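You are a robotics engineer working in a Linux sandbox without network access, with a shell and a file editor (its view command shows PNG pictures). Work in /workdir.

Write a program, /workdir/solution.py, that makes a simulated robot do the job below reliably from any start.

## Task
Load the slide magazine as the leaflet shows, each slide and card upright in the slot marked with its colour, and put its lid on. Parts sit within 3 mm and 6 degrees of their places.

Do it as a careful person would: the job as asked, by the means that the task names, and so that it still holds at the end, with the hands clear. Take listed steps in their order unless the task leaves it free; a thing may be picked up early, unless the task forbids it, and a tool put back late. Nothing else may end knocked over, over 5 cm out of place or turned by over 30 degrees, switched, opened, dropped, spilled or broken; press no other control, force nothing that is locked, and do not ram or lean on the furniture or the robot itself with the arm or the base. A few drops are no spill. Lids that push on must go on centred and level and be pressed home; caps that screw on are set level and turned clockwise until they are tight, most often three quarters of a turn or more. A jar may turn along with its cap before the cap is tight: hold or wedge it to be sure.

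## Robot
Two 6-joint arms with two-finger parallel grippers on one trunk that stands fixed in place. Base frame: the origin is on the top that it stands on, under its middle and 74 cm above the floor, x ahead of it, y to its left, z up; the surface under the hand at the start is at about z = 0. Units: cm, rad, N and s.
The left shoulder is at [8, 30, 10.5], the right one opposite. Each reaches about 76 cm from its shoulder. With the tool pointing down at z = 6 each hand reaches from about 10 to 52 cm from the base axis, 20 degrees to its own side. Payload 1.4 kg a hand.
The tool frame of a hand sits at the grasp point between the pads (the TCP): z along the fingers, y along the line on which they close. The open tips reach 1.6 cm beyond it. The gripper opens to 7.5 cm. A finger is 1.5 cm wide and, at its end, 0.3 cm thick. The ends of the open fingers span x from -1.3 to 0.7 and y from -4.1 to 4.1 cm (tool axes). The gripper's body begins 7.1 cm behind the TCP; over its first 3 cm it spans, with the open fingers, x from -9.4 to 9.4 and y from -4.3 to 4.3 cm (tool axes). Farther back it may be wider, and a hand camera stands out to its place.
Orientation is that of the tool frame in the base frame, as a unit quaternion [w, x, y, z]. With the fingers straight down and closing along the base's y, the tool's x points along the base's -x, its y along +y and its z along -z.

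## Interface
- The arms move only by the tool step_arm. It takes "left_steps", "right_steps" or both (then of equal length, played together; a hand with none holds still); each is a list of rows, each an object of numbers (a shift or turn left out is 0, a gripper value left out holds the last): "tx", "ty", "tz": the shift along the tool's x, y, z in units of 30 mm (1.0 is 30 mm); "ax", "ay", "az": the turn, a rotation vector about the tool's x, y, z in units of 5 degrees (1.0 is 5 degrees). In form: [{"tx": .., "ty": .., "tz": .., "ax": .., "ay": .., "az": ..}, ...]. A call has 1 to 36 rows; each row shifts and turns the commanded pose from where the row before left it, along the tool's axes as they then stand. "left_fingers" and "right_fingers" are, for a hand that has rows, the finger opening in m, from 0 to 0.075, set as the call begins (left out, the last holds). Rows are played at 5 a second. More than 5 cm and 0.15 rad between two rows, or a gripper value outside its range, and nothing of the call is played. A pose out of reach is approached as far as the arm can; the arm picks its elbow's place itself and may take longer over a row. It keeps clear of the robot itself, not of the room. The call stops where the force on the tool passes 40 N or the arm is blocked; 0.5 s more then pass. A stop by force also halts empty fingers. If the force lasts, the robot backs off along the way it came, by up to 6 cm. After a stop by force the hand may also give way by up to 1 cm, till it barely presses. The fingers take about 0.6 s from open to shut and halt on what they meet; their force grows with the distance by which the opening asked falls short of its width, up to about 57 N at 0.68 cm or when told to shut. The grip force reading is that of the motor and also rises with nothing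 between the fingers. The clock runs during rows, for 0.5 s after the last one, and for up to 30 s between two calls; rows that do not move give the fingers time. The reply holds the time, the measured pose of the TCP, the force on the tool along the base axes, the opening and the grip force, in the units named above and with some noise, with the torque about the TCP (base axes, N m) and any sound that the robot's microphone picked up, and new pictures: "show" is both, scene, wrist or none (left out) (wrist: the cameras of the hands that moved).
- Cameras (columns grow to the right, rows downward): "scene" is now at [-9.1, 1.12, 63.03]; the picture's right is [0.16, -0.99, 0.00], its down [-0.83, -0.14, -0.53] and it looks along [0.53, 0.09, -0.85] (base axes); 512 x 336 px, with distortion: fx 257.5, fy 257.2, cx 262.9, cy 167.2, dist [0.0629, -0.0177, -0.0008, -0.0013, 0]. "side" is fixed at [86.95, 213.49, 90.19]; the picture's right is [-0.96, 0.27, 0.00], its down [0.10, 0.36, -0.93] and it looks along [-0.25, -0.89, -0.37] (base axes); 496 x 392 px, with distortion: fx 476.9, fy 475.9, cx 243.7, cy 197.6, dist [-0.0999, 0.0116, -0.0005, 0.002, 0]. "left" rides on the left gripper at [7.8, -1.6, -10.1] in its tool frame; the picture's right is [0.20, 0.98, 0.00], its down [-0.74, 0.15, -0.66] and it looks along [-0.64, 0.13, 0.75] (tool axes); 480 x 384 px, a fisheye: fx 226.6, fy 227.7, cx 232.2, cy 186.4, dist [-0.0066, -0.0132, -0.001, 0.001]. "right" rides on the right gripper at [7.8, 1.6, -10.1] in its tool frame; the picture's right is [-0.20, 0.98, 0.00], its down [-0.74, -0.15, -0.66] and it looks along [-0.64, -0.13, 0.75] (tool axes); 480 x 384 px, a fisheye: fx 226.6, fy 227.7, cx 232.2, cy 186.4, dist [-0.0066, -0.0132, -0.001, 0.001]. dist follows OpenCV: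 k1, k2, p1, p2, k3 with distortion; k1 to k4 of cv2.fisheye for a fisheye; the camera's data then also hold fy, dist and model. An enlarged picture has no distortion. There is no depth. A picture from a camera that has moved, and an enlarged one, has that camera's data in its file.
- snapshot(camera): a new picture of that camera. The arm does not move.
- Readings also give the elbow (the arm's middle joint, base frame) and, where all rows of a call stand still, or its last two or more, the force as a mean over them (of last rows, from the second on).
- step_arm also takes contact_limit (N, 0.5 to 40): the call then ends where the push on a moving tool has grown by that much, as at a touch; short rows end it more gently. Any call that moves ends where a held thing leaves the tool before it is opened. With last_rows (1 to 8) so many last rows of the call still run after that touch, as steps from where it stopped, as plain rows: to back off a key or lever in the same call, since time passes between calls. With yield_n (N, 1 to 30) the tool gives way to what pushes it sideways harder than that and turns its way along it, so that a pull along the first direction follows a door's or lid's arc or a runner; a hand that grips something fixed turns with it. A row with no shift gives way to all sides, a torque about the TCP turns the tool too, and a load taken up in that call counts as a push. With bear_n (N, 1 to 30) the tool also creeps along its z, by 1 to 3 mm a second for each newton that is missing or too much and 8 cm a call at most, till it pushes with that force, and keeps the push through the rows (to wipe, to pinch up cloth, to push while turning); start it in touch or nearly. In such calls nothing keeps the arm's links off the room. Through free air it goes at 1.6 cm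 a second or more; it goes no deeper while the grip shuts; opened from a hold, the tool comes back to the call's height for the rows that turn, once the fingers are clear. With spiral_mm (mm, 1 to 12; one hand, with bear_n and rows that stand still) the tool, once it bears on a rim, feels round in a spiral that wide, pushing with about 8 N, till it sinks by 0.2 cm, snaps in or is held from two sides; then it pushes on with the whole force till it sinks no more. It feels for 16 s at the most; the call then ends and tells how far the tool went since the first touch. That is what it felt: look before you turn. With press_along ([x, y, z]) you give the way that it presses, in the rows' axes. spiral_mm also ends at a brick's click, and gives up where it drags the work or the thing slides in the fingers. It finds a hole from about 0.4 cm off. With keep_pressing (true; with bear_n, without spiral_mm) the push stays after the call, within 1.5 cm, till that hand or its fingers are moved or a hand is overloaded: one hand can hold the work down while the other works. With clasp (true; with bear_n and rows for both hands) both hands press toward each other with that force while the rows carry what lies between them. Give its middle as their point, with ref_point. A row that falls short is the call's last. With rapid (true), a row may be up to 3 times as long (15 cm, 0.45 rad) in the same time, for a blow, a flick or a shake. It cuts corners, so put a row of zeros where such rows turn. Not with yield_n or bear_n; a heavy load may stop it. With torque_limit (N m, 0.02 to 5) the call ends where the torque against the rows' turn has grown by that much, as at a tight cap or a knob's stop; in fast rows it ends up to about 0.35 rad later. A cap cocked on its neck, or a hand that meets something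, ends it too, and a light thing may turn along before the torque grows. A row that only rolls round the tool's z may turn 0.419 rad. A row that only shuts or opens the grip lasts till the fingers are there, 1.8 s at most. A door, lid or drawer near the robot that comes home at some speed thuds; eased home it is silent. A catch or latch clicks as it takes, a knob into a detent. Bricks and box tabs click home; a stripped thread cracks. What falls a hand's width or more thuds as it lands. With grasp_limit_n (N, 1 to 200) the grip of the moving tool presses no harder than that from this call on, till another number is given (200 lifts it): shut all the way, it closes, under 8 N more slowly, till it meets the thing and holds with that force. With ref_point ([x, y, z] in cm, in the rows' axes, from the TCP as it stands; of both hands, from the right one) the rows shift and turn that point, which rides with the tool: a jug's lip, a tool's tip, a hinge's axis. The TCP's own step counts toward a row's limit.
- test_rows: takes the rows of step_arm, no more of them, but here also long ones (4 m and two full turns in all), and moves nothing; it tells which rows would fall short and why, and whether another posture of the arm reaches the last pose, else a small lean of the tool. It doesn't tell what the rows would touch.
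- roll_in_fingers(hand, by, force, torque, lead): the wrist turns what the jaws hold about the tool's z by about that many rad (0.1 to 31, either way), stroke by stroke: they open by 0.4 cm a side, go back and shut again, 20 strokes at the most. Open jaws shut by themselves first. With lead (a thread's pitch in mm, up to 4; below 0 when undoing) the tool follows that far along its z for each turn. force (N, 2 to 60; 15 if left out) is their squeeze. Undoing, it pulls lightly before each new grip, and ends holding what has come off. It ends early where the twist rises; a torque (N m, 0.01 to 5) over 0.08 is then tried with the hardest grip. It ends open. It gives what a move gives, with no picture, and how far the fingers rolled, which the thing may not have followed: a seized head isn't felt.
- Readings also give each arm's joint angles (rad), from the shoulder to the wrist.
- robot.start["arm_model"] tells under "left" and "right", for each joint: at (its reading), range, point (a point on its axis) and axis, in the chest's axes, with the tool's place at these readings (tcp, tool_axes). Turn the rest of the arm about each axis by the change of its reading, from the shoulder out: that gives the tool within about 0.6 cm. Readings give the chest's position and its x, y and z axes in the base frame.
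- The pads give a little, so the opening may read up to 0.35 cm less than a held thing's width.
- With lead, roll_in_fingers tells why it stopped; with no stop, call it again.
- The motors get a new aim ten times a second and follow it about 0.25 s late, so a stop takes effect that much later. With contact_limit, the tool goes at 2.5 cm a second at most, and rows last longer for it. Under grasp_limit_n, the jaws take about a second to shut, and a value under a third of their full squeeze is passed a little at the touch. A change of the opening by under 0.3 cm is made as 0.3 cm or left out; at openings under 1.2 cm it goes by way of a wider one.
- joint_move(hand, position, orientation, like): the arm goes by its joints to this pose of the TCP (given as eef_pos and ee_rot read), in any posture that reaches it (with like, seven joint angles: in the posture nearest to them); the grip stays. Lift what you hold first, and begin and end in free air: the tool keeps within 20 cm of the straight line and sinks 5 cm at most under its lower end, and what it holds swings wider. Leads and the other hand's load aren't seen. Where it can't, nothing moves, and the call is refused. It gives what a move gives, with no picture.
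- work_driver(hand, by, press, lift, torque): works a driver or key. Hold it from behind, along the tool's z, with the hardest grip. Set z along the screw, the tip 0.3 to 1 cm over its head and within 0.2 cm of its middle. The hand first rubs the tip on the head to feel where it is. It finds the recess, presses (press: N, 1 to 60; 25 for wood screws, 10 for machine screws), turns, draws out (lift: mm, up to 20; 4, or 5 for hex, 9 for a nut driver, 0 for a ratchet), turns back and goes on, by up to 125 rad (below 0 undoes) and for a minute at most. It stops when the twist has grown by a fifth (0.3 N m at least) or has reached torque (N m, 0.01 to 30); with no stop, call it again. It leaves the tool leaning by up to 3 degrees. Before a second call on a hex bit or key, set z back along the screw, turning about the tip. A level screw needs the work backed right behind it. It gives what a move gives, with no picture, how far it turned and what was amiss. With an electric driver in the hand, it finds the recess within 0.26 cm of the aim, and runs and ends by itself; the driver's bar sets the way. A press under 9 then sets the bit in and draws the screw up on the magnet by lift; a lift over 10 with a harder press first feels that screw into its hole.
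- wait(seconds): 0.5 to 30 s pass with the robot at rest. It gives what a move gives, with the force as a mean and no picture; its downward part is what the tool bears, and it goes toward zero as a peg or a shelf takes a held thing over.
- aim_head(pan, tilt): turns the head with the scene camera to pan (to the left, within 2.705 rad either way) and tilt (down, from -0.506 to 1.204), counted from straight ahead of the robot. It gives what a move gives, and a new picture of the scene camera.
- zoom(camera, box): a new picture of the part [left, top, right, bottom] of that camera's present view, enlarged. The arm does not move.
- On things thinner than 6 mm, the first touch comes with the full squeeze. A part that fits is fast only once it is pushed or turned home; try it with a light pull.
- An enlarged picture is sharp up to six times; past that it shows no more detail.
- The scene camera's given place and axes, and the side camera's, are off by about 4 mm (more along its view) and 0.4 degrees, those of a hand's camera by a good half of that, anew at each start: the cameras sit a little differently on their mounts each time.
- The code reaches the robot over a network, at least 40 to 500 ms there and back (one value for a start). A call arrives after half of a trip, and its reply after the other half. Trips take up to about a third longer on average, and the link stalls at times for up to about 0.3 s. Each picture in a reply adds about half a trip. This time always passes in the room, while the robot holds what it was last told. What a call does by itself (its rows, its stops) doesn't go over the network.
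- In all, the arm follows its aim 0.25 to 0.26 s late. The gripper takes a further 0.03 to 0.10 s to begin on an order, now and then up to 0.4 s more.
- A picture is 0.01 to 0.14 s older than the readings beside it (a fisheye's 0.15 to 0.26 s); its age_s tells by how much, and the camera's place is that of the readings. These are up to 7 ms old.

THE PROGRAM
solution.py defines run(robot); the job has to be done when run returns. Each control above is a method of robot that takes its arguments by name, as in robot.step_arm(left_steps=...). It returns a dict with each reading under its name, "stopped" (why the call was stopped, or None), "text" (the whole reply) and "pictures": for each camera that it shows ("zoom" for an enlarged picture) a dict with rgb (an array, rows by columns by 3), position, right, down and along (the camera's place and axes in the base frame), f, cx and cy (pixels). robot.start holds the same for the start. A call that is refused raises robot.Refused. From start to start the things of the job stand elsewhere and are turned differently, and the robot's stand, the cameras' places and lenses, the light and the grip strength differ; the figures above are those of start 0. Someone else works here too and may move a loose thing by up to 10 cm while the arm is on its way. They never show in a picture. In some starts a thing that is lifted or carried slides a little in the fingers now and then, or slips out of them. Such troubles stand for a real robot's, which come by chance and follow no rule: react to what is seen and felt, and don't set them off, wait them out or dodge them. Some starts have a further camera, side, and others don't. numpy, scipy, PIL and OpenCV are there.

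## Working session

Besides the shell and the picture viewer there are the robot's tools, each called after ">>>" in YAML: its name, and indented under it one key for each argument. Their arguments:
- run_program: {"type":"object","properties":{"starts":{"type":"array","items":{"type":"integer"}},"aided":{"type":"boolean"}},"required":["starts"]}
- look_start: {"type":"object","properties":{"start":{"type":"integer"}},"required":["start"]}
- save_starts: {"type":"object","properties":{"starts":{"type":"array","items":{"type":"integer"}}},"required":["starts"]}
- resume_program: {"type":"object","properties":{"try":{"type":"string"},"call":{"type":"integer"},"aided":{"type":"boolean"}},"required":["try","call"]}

Start 0 reads:
clock: 0.0
left_eef_pos: [39.7, 29.41, 11.78]
left_ee_rot: [-0.002, -0.003, 1.0, -0.007]
left_ft_force: [-0.8, 0.7, 0.4]
left_wrist_torque: [0.0, 0.0, -0.04]
left_opening: 7.5
left_gripper_force: 0.0
left_joint angles: [0.009, 0.429, 0.0, 1.332, 1.384, 1.557, 0.014]
left_elbow: [19.0, 29.9, 34.49]
right_eef_pos: [39.87, -29.48, 12.47]
right_ee_rot: [-0.004, 0.004, 1.0, 0.004]
right_ft_force: [0.3, 0.0, 0.0]
right_wrist_torque: [-0.03, 0.0, 0.02]
right_opening: 7.5
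right_gripper_force: 0.0
right_joint angles: [0.009, 0.443, 0.0, 1.283, 1.422, 1.562, 0.016]
right_elbow: [19.32, -29.89, 34.31]
chest position: [0.01, 0.01, 10.5]
chest axes: [[1.0, 0.0, 0.0], [0.0, 1.0, 0.0], [0.0, 0.0, 1.0]]
head pan, tilt: [0.162, 1.007]
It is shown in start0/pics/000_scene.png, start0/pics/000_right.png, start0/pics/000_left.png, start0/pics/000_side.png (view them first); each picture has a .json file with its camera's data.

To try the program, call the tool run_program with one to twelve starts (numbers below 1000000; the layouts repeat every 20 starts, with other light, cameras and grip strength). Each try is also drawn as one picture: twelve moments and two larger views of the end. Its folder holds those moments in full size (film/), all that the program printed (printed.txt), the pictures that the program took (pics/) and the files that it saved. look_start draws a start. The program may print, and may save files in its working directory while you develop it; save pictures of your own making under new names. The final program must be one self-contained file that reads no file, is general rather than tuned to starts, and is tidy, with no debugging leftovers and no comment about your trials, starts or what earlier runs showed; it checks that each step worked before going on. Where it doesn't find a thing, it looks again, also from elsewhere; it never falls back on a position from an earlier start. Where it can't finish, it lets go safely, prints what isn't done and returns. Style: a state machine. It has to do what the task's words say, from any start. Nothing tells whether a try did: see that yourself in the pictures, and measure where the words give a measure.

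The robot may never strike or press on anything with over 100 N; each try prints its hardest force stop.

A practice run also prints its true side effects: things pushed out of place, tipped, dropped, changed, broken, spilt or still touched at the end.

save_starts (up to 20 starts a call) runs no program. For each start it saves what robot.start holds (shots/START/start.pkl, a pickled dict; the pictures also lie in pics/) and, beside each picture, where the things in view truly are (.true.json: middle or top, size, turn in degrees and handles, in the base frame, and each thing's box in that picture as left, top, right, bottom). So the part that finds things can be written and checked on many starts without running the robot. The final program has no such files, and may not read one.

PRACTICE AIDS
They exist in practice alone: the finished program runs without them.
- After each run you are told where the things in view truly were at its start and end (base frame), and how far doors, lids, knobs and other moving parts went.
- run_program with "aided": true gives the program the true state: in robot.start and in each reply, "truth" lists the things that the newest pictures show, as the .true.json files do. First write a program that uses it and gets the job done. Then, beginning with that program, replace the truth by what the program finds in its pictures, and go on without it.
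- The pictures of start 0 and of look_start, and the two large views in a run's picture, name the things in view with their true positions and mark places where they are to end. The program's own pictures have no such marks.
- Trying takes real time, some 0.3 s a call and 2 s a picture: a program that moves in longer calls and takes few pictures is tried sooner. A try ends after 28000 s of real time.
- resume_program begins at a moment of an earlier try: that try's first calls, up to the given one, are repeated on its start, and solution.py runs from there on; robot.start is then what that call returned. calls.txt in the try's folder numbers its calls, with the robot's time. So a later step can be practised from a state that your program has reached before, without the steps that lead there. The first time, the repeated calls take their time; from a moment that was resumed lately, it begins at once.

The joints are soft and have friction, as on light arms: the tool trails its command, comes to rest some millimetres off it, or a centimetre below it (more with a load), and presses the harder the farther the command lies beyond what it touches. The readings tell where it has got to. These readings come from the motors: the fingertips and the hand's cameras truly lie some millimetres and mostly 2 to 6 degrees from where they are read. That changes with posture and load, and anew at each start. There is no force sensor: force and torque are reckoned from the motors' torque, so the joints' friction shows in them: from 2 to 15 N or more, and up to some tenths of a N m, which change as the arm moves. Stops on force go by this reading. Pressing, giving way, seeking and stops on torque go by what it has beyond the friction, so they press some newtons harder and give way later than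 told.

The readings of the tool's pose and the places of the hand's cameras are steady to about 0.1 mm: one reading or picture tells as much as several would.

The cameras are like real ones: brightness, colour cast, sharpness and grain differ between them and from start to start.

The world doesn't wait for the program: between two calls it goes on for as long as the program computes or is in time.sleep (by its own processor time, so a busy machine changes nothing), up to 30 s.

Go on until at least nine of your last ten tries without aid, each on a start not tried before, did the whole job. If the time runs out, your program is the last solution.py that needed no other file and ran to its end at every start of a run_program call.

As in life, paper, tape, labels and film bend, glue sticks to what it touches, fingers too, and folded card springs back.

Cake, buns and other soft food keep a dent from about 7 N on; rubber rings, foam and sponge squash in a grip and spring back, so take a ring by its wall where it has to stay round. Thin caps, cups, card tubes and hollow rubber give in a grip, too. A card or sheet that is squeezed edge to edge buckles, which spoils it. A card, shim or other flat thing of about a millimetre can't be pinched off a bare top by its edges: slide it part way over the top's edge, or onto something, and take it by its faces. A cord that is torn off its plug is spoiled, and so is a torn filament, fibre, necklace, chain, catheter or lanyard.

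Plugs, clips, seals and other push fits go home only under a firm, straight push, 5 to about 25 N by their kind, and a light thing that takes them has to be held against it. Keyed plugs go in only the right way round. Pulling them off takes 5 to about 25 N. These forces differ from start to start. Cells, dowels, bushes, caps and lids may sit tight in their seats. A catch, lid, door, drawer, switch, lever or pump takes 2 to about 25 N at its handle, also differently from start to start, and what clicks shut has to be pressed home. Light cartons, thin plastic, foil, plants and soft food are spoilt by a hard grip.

```bash
cd /workdir; ls -laR . | head -50; cat start0/pics/*.json; nproc; free -g; python3 -V; pip list 2>/dev/null | head -50
```

```text
.:
total 16
drwxr-xr-x  4 agent agent 4096 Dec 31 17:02 .
drwxr-xr-x 22 root  root  4096 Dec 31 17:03 ..
drwxr-xr-x  2 agent agent 4096 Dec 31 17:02 pics
drwxr-xr-x  3 agent agent 4096 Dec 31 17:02 start0

./pics:
total 8
drwxr-xr-x 2 agent agent 4096 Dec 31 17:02 .
drwxr-xr-x 4 agent agent 4096 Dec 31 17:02 ..

./start0:
total 12
drwxr-xr-x 3 agent agent 4096 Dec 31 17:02 .
drwxr-xr-x 4 agent agent 4096 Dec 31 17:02 ..
drwxr-xr-x 2 agent agent 4096 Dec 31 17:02 pics

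./start0/pics:
total 1116
drwxr-xr-x 2 agent agent   4096 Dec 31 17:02 .
drwxr-xr-x 3 agent agent   4096 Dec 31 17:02 ..
-rw-r--r-- 1 agent agent    272 Jan  1  1970 000_left.json
-rw-r--r-- 1 agent agent 254924 Jan  1  1970 000_left.png
-rw-r--r-- 1 agent agent    272 Jan  1  1970 000_right.json
-rw-r--r-- 1 agent agent 242524 Jan  1  1970 000_right.png
-rw-r--r-- 1 agent agent    271 Jan  1  1970 000_scene.json
-rw-r--r-- 1 agent agent 297334 Jan  1  1970 000_scene.png
-rw-r--r-- 1 agent agent    274 Jan  1  1970 000_side.json
-rw-r--r-- 1 agent agent 313983 Jan  1  1970 000_side.png
{"position": [31.95, 27.84, 21.76], "right": [-0.2067, 0.9784, -0.0124], "down": [0.7399, 0.1645, 0.6523], "along": [0.6401, 0.1257, -0.7579], "f": 226.6, "cx": 232.2, "cy": 186.4, "fy": 227.7, "dist": [-0.0066, -0.0132, -0.001, 0.001], "model": "fisheye", "age_s": 0.173}{"position": [32.14, -27.87, 22.65], "right": [0.2107, 0.9776, 0.0072], "down": [0.7426, -0.1648, 0.649], "along": [0.6357, -0.1314, -0.7607], "f": 226.6, "cx": 232.2, "cy": 186.4, "fy": 227.7, "dist": [-0.0066, -0.0132, -0.001, 0.001], "model": "fisheye", "age_s": 0.171}{"position": [-9.1, 1.12, 63.03], "right": [0.1615, -0.9869, 0.0], "down": [-0.8344, -0.1365, -0.534], "along": [0.527, 0.0862, -0.8455], "f": 257.5, "cx": 262.9, "cy": 167.2, "fy": 257.2, "dist": [0.0629, -0.0177, -0.0008, -0.0013, 0], "model": "radial", "age_s": 0.034}{"position": [86.95, 213.49, 90.19], "right": [-0.9633, 0.2684, 0.0], "down": [0.0997, 0.3578, -0.9285], "along": [-0.2492, -0.8944, -0.3714], "f": 476.9, "cx": 243.7, "cy": 197.6, "fy": 475.9, "dist": [-0.0999, 0.0116, -0.0005, 0.002, 0], "model": "radial", "age_s": 0.049}2
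               total        used        free      shared  buff/cache   available
Mem:               3           0           3           0           0           3
Swap:              0           0           0
Python 3.13.15
```

View /workdir/start0/pics/000_scene.png

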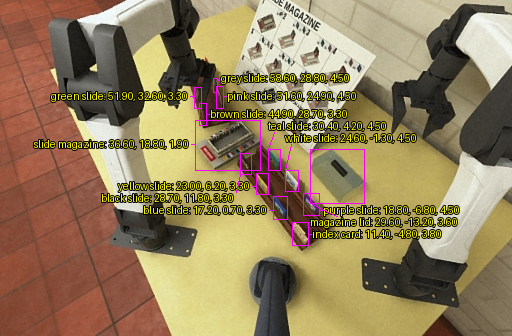

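View /workdir/start0/pics/000_right.png

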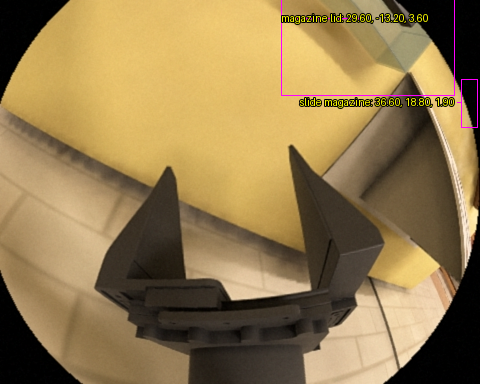

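View /workdir/start0/pics/000_left.png

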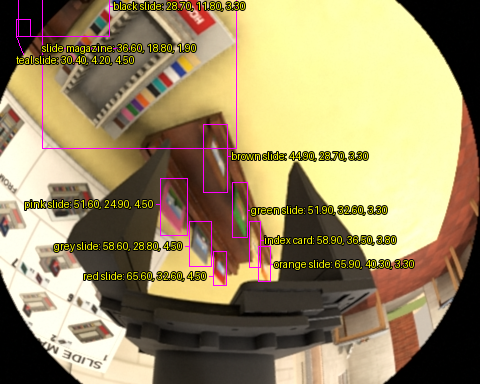

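View /workdir/start0/pics/000_side.png

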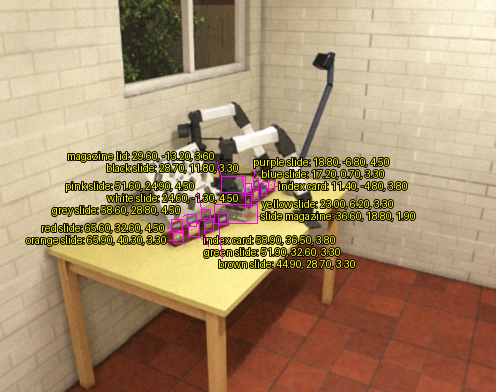

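>>> save_starts:
  starts: [0,1,2,3,4,5,6,7,8,9,10,11,12,13,14,15,16,17,18,19]

```text
shots/0: start.pkl, pics/000_scene.true.json, pics/000_right.true.json, pics/000_left.true.json, pics/000_side.true.json
shots/1: start.pkl, pics/000_scene.true.json, pics/000_right.true.json, pics/000_left.true.json, pics/000_side.true.json
shots/2: start.pkl, pics/000_scene.true.json, pics/000_right.true.json, pics/000_left.true.json, pics/000_side.true.json
shots/3: start.pkl, pics/000_scene.true.json, pics/000_right.true.json, pics/000_left.true.json, pics/000_side.true.json
shots/4: start.pkl, pics/000_scene.true.json, pics/000_right.true.json, pics/000_left.true.json, pics/000_side.true.json
shots/5: start.pkl, pics/000_scene.true.json, pics/000_right.true.json, pics/000_left.true.json, pics/000_side.true.json
shots/6: start.pkl, pics/000_scene.true.json, pics/000_right.true.json, pics/000_left.true.json, pics/000_side.true.json
shots/7: start.pkl, pics/000_scene.true.json, pics/000_right.true.json, pics/000_left.true.json, pics/000_side.true.json
shots/8: start.pkl, pics/000_scene.true.json, pics/000_right.true.json, pics/000_left.true.json, pics/000_side.true.json
shots/9: start.pkl, pics/000_scene.true.json, pics/000_right.true.json, pics/000_left.true.json, pics/000_side.true.json
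shots/10: start.pkl, pics/000_scene.true.json, pics/000_right.true.json, pics/000_left.true.json, pics/000_side.true.json
shots/11: start.pkl, pics/000_scene.true.json, pics/000_right.true.json, pics/000_left.true.json, pics/000_side.true.json
shots/12: start.pkl, pics/000_scene.true.json, pics/000_right.true.json, pics/000_left.true.json, pics/000_side.true.json
shots/13: start.pkl, pics/000_scene.true.json, pics/000_right.true.json, pics/000_left.true.json, pics/000_side.true.json
shots/14: start.pkl, pics/000_scene.true.json, pics/000_right.true.json, pics/000_left.true.json, pics/000_side.true.json
shots/15: start.pkl, pics/000_scene.true.json, pics/000_right.true.json, pics/000_left.true.json, pics/000_side.true.json
shots/16: start.pkl, pics/000_scene.true.json, pics/000_right.true.json, pics/000_left.true.json, pics/000_side.true.json
shots/17: start.pkl, pics/000_scene.true.json, pics/000_right.true.json, pics/000_left.true.json, pics/000_side.true.json
shots/18: start.pkl, pics/000_scene.true.json, pics/000_right.true.json, pics/000_left.true.json, pics/000_side.true.json
start 19: the simulator could not run this start; take another
```

```bash
cd /workdir; python3 -c "
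import numpy, scipy, cv2, PIL; print(numpy.__version__, scipy.__version__, cv2.__version__, PIL.__version__)
import pkgutil; print([m.name for m in pkgutil.iter_modules() if 'site-packages' in str(m.module_finder)])"; ls -R shots | head -40
```

```text
2.3.5 1.16.1 4.12.0 12.3.0
['OpenGL', 'PIL', 'absl', 'etils', 'fsspec', 'glfw', 'importlib_resources', 'mujoco', 'numpy', 'scipy', 'typing_extensions', 'zipp']
shots:
0
1
10
11
12
13
14
15
16
17
18
2
3
4
5
6
7
8
9

shots/0:
pics
start.pkl

shots/0/pics:
000_left.json
000_left.png
000_left.true.json
000_right.json
000_right.png
000_right.true.json
000_scene.json
000_scene.png
000_scene.true.json
000_side.json
000_side.png
000_side.true.json

shots/1:
```

```bash
cd /workdir; cat shots/0/pics/000_scene.true.json; echo; cat shots/0/pics/000_left.true.json; echo; python3 -c "
import pickle
d=pickle.load(open('shots/0/start.pkl','rb'))
for k,v in d.items():
    if k=='pictures':
        for c,p in v.items(): print(c,{a:(b.shape if a=='rgb' else b) for a,b in p.items()})
    else: print(k,':',v)
"
```

```text
{"time_s": 0.0, "things": [{"name": "slide magazine", "centre": [36.6, 18.8, 1.9], "size": [10.8, 16.5, 3.8], "yaw": -133.0, "tilt": 0, "foot_top_z": [0.0, 3.8], "box": [195, 120, 260, 170]}, {"name": "index card", "centre": [11.4, -4.8, 3.8], "size": [5.0, 0.3, 5.9], "yaw": -136.0, "tilt": 0, "foot_top_z": [0.8, 6.7], "box": [292, 222, 308, 245]}, {"name": "yellow slide", "centre": [23.0, 6.2, 3.3], "size": [5.0, 0.3, 5.0], "yaw": -136.0, "tilt": 0, "foot_top_z": [0.8, 5.8], "box": [256, 173, 268, 194]}, {"name": "blue slide", "centre": [17.2, 0.7, 3.3], "size": [5.0, 0.3, 5.0], "yaw": -136.0, "tilt": 0, "foot_top_z": [0.8, 5.8], "box": [273, 196, 287, 219]}, {"name": "white slide", "centre": [24.6, -1.3, 4.5], "size":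 [5.0, 0.3, 5.0], "yaw": -136.0, "tilt": 0, "foot_top_z": [2.0, 7.0], "box": [285, 170, 298, 191]}, {"name": "red slide", "centre": [65.6, 32.6, 4.5], "size": [5.0, 0.3, 5.0], "yaw": -151.0, "tilt": 0, "foot_top_z": [2.0, 7.0]}, {"name": "teal slide", "centre": [30.4, 4.2, 4.5], "size": [5.0, 0.3, 5.0], "yaw": -136.0, "tilt": 0, "foot_top_z": [2.0, 7.0], "box": [268, 149, 280, 170]}, {"name": "black slide", "centre": [28.7, 11.8, 3.3], "size": [5.0, 0.3, 5.0], "yaw": -136.0, "tilt": 0, "foot_top_z": [0.8, 5.8], "box": [240, 153, 251, 174]}, {"name": "index card", "centre": [58.9, 36.5, 3.8], "size": [5.0, 0.3, 5.9], "yaw": -151.0, "tilt": 0, "foot_top_z": [0.8, 6.7]}, {"name": "orange slide", "centre": [65.9, 40.3, 3.3], "size": [5.0, 0.3, 5.0], "yaw": -151.0, "tilt": 0, "foot_top_z": [0.8, 5.8]}, {"name": "purple slide", "centre": [18.8, -6.8, 4.5], "size": [5.0, 0.3, 5.0], "yaw": -136.0, "tilt": 0, "foot_top_z": [2.0, 7.0], "box": [303, 193, 319, 215]}, {"name": "green slide", "centre": [51.9, 32.6, 3.3], "size": [5.0, 0.3, 5.0], "yaw": -151.0, "tilt": 0, "foot_top_z": [0.8, 5.8], "box": [194, 87, 201, 108]}, {"name": "pink slide", "centre": [51.6, 24.9, 4.5], "size": [5.0, 0.3, 5.0], "yaw": -151.0, "tilt": 0, "foot_top_z": [2.0, 7.0], "box": [216, 86, 223, 108]}, {"name": "grey slide", "centre": [58.6, 28.8, 4.5], "size": [5.0, 0.3, 5.0], "yaw": -151.0, "tilt": 0, "foot_top_z": [2.0, 7.0], "box": [213, 78, 217, 92]}, {"name": "brown slide", "centre": [44.9, 28.7, 3.3], "size": [5.0, 0.3, 5.0], "yaw": -151.0, "tilt": 0, "foot_top_z": [0.8, 5.8], "box": [199, 103, 206, 125]}, {"name": "magazine lid", "centre": [29.6, -13.2, 3.6], "size": [6.6, 12.7, 7.2], "yaw": 132.0, "tilt": 0, "foot_top_z": [0.0, 7.2], "box": [310, 149, 364, 203]}]}
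{"time_s": 0.0, "things": [{"name": "slide magazine", "centre": [36.6, 18.8, 1.9], "size": [10.8, 16.5, 3.8], "yaw": -133.0, "tilt": 0, "foot_top_z": [0.0, 3.8], "box": [42, -51, 236, 148]}, {"name": "index card", "centre": [11.4, -4.8, 3.8], "size": [5.0, 0.3, 5.9], "yaw": -136.0, "tilt": 0, "foot_top_z": [0.8, 6.7]}, {"name": "yellow slide", "centre": [23.0, 6.2, 3.3], "size": [5.0, 0.3, 5.0], "yaw": -136.0, "tilt": 0, "foot_top_z": [0.8, 5.8]}, {"name": "blue slide", "centre": [17.2, 0.7, 3.3], "size": [5.0, 0.3, 5.0], "yaw": -136.0, "tilt": 0, "foot_top_z": [0.8, 5.8]}, {"name": "white slide", "centre": [24.6, -1.3, 4.5], "size": [5.0, 0.3, 5.0], "yaw": -136.0, "tilt": 0, "foot_top_z": [2.0, 7.0]}, {"name": "red slide", "centre": [65.6, 32.6, 4.5], "size": [5.0, 0.3, 5.0], "yaw": -151.0, "tilt": 0, "foot_top_z": [2.0, 7.0], "box": [213, 251, 226, 285]}, {"name": "teal slide", "centre": [30.4, 4.2, 4.5], "size": [5.0, 0.3, 5.0], "yaw": -136.0, "tilt": 0, "foot_top_z": [2.0, 7.0], "box": [16, 19, 30, 36]}, {"name": "black slide", "centre": [28.7, 11.8, 3.3], "size": [5.0, 0.3, 5.0], "yaw": -136.0, "tilt": 0, "foot_top_z": [0.8, 5.8], "box": [18, -42, 109, 36]}, {"name": "index card", "centre": [58.9, 36.5, 3.8], "size": [5.0, 0.3, 5.9], "yaw": -151.0, "tilt": 0, "foot_top_z": [0.8, 6.7], "box": [249, 221, 260, 267]}, {"name": "orange slide", "centre": [65.9, 40.3, 3.3], "size": [5.0, 0.3, 5.0], "yaw": -151.0, "tilt": 0, "foot_top_z": [0.8, 5.8], "box": [258, 246, 270, 281]}, {"name": "purple slide", "centre": [18.8, -6.8, 4.5], "size": [5.0, 0.3, 5.0], "yaw": -136.0, "tilt": 0, "foot_top_z": [2.0, 7.0]}, {"name": "green slide", "centre": [51.9, 32.6, 3.3], "size": [5.0, 0.3, 5.0], "yaw": -151.0, "tilt": 0, "foot_top_z": [0.8, 5.8], "box": [232, 182, 247, 237]}, {"name":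 "pink slide", "centre": [51.6, 24.9, 4.5], "size": [5.0, 0.3, 5.0], "yaw": -151.0, "tilt": 0, "foot_top_z": [2.0, 7.0], "box": [160, 178, 187, 235]}, {"name": "grey slide", "centre": [58.6, 28.8, 4.5], "size": [5.0, 0.3, 5.0], "yaw": -151.0, "tilt": 0, "foot_top_z": [2.0, 7.0], "box": [189, 221, 211, 266]}, {"name": "brown slide", "centre": [44.9, 28.7, 3.3], "size": [5.0, 0.3, 5.0], "yaw": -151.0, "tilt": 0, "foot_top_z": [0.8, 5.8], "box": [203, 124, 227, 192]}, {"name": "magazine lid", "centre": [29.6, -13.2, 3.6], "size": [6.6, 12.7, 7.2], "yaw": 132.0, "tilt": 0, "foot_top_z": [0.0, 7.2]}]}
stopped : None
text : clock: 0.0
left_eef_pos: [39.7, 29.41, 11.78]
left_ee_rot: [-0.002, -0.003, 1.0, -0.007]
left_ft_force: [-0.8, 0.7, 0.4]
left_wrist_torque: [0.0, 0.0, -0.04]
left_opening: 7.5
left_gripper_force: 0.0
left_joint angles: [0.009, 0.429, 0.0, 1.332, 1.384, 1.557, 0.014]
left_elbow: [19.0, 29.9, 34.49]
right_eef_pos: [39.87, -29.48, 12.47]
right_ee_rot: [-0.004, 0.004, 1.0, 0.004]
right_ft_force: [0.3, 0.0, 0.0]
right_wrist_torque: [-0.03, 0.0, 0.02]
right_opening: 7.5
right_gripper_force: 0.0
right_joint angles: [0.009, 0.443, 0.0, 1.283, 1.422, 1.562, 0.016]
right_elbow: [19.32, -29.89, 34.31]
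chest position: [0.01, 0.01, 10.5]
chest axes: [[1.0, 0.0, 0.0], [0.0, 1.0, 0.0], [0.0, 0.0, 1.0]]
head pan, tilt: [0.162, 1.007]
clock : 0.0
left_eef_pos : [39.7, 29.41, 11.78]
left_ee_rot : [-0.002, -0.003, 1.0, -0.007]
left_ft_force : [-0.8, 0.7, 0.4]
left_wrist_torque : [0.0, 0.0, -0.04]
left_opening : 7.5
left_gripper_force : 0.0
left_joint angles : [0.009, 0.429, 0.0, 1.332, 1.384, 1.557, 0.014]
left_elbow : [19.0, 29.9, 34.49]
right_eef_pos : [39.87, -29.48, 12.47]
right_ee_rot : [-0.004, 0.004, 1.0, 0.004]
right_ft_force : [0.3, 0.0, 0.0]
right_wrist_torque : [-0.03, 0.0, 0.02]
right_opening : 7.5
right_gripper_force : 0.0
right_joint angles : [0.009, 0.443, 0.0, 1.283, 1.422, 1.562, 0.016]
right_elbow : [19.32, -29.89, 34.31]
chest position : [0.01, 0.01, 10.5]
chest axes : [[1.0, 0.0, 0.0], [0.0, 1.0, 0.0], [0.0, 0.0, 1.0]]
head pan, tilt : [0.162, 1.007]
scene {'position': array([-9.1 ,  1.12, 63.03]), 'right': array([ 0.1615, -0.9869,  0.    ]), 'down': array([-0.8344, -0.1365, -0.534 ]), 'along': array([ 0.527 ,  0.0862, -0.8455]), 'f': 257.5, 'cx': 262.9, 'cy': 167.2, 'fy': 257.2, 'dist': array([ 0.0629, -0.0177, -0.0008, -0.0013,  0.    ]), 'model': 'radial', 'age_s': 0.034, 'rgb': (336, 512, 3)}
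right {'position': array([ 32.14, -27.87,  22.65]), 'right': array([0.2107, 0.9776, 0.0072]), 'down': array([ 0.7426, -0.1648,  0.649 ]), 'along': array([ 0.6357, -0.1314, -0.7607]), 'f': 226.6, 'cx': 232.2, 'cy': 186.4, 'fy': 227.7, 'dist': array([-0.0066, -0.0132, -0.001 ,  0.001 ]), 'model': 'fisheye', 'age_s': 0.171, 'rgb': (384, 480, 3)}
left {'position': array([31.95, 27.84, 21.76]), 'right': array([-0.2067,  0.9784, -0.0124]), 'down': array([0.7399, 0.1645, 0.6523]), 'along': array([ 0.6401,  0.1257, -0.7579]), 'f': 226.6, 'cx': 232.2, 'cy': 186.4, 'fy': 227.7, 'dist': array([-0.0066, -0.0132, -0.001 ,  0.001 ]), 'model': 'fisheye', 'age_s': 0.173, 'rgb': (384, 480, 3)}
side {'position': array([ 86.95, 213.49,  90.19]), 'right': array([-0.9633,  0.2684,  0.    ]), 'down': array([ 0.0997,  0.3578, -0.9285]), 'along': array([-0.2492, -0.8944, -0.3714]), 'f': 476.9, 'cx': 243.7, 'cy': 197.6, 'fy': 475.9, 'dist': array([-0.0999,  0.0116, -0.0005,  0.002 ,  0.    ]), 'model': 'radial', 'age_s': 0.049, 'rgb': (392, 496, 3)}
arm_model : {'left': {'at': [0.0096, 0.42953, 0.0, 1.33081, 1.38457, 1.55753, 0.01414], 'range': [[-2.58309, 3.01942], [-1.53589, 2.05949], [0.0, 0.0], [0.03491, 3.05433], [-1.53589, 1.53589], [0.03491, 3.10669], [-2.05949, 2.05949]], 'point': [[6.0, 30.0, -4.09], [8.0, 29.98, 0.0], [8.0, 29.98, 0.0], [18.99, 29.87, 24.01], [44.18, 29.63, 25.28], [48.11, 29.6, 17.87], [44.15, 29.59, 14.35]], 'axis': [[0.0, 0.0, -1.0], [0.0096, 1.0, 0.0], [0.0, 0.0, 0.0], [0.0096, 1.0, 0.0], [0.0096, 1.0, 0.0], [1.0, -0.0096, -0.0033], [0.0035, 0.0132, 0.9999]], 'slides': [False, False, False, False, False, False, False], 'tcp': [39.7, 29.4, 1.27], 'tool_axes': [[-1.0, -0.0045, 0.0035], [-0.0046, 0.9999, -0.0132], [-0.0035, -0.0132, -0.9999]]}, 'right': {'at': [0.00908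, 0.44419, 0.0, 1.28264, 1.42297, 1.56137, 0.01623], 'range': [[-2.58309, 3.01942], [-1.53589, 2.05949], [0.0, 0.0], [0.03491, 3.05433], [-1.53589, 1.53589], [0.03491, 3.10669], [-2.05949, 2.05949]], 'point': [[6.0, -30.0, -4.09], [8.0, -29.98, 0.0], [8.0, -29.98, 0.0], [19.34, -29.88, 23.84], [44.48, -29.65, 25.96], [48.37, -29.62, 18.53], [44.39, -29.62, 15.03]], 'axis': [[0.0, 0.0, 1.0], [-0.009, 1.0, 0.0], [0.0, 0.0, 0.0], [-0.009, 1.0, 0.0], [-0.009, 1.0, 0.0], [-0.9999, -0.009, 0.0081], [-0.0082, 0.0093, -0.9999]], 'slides': [False, False, False, False, False, False, False], 'tcp': [39.88, -29.47, 1.97], 'tool_axes': [[-0.9999, 0.0073, 0.0083], [0.0074, 0.9999, 0.0093], [-0.0082, 0.0093, -0.9999]]}}
```

```bash
cd /workdir; mkdir -p v; python3 -c "
import cv2,numpy as np
ims=[cv2.imread(f'shots/{i}/pics/000_scene.png') for i in range(19)]
ims=[cv2.putText(im.copy(),str(i),(5,25),0,0.9,(0,0,255),2) for i,im in enumerate(ims)]
ims.append(ims[0]*0)
for k in range(0,18,9):
    g=np.vstack([np.hstack(ims[k+3*r:k+3*r+3]) for r in range(3)])
    cv2.imwrite(f'v/scenes{k}.png',g)
cv2.imwrite('v/s0.png',cv2.resize(ims[0],None,fx=3,fy=3,interpolation=cv2.INTER_CUBIC))
"
```

```text
(no output)
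```

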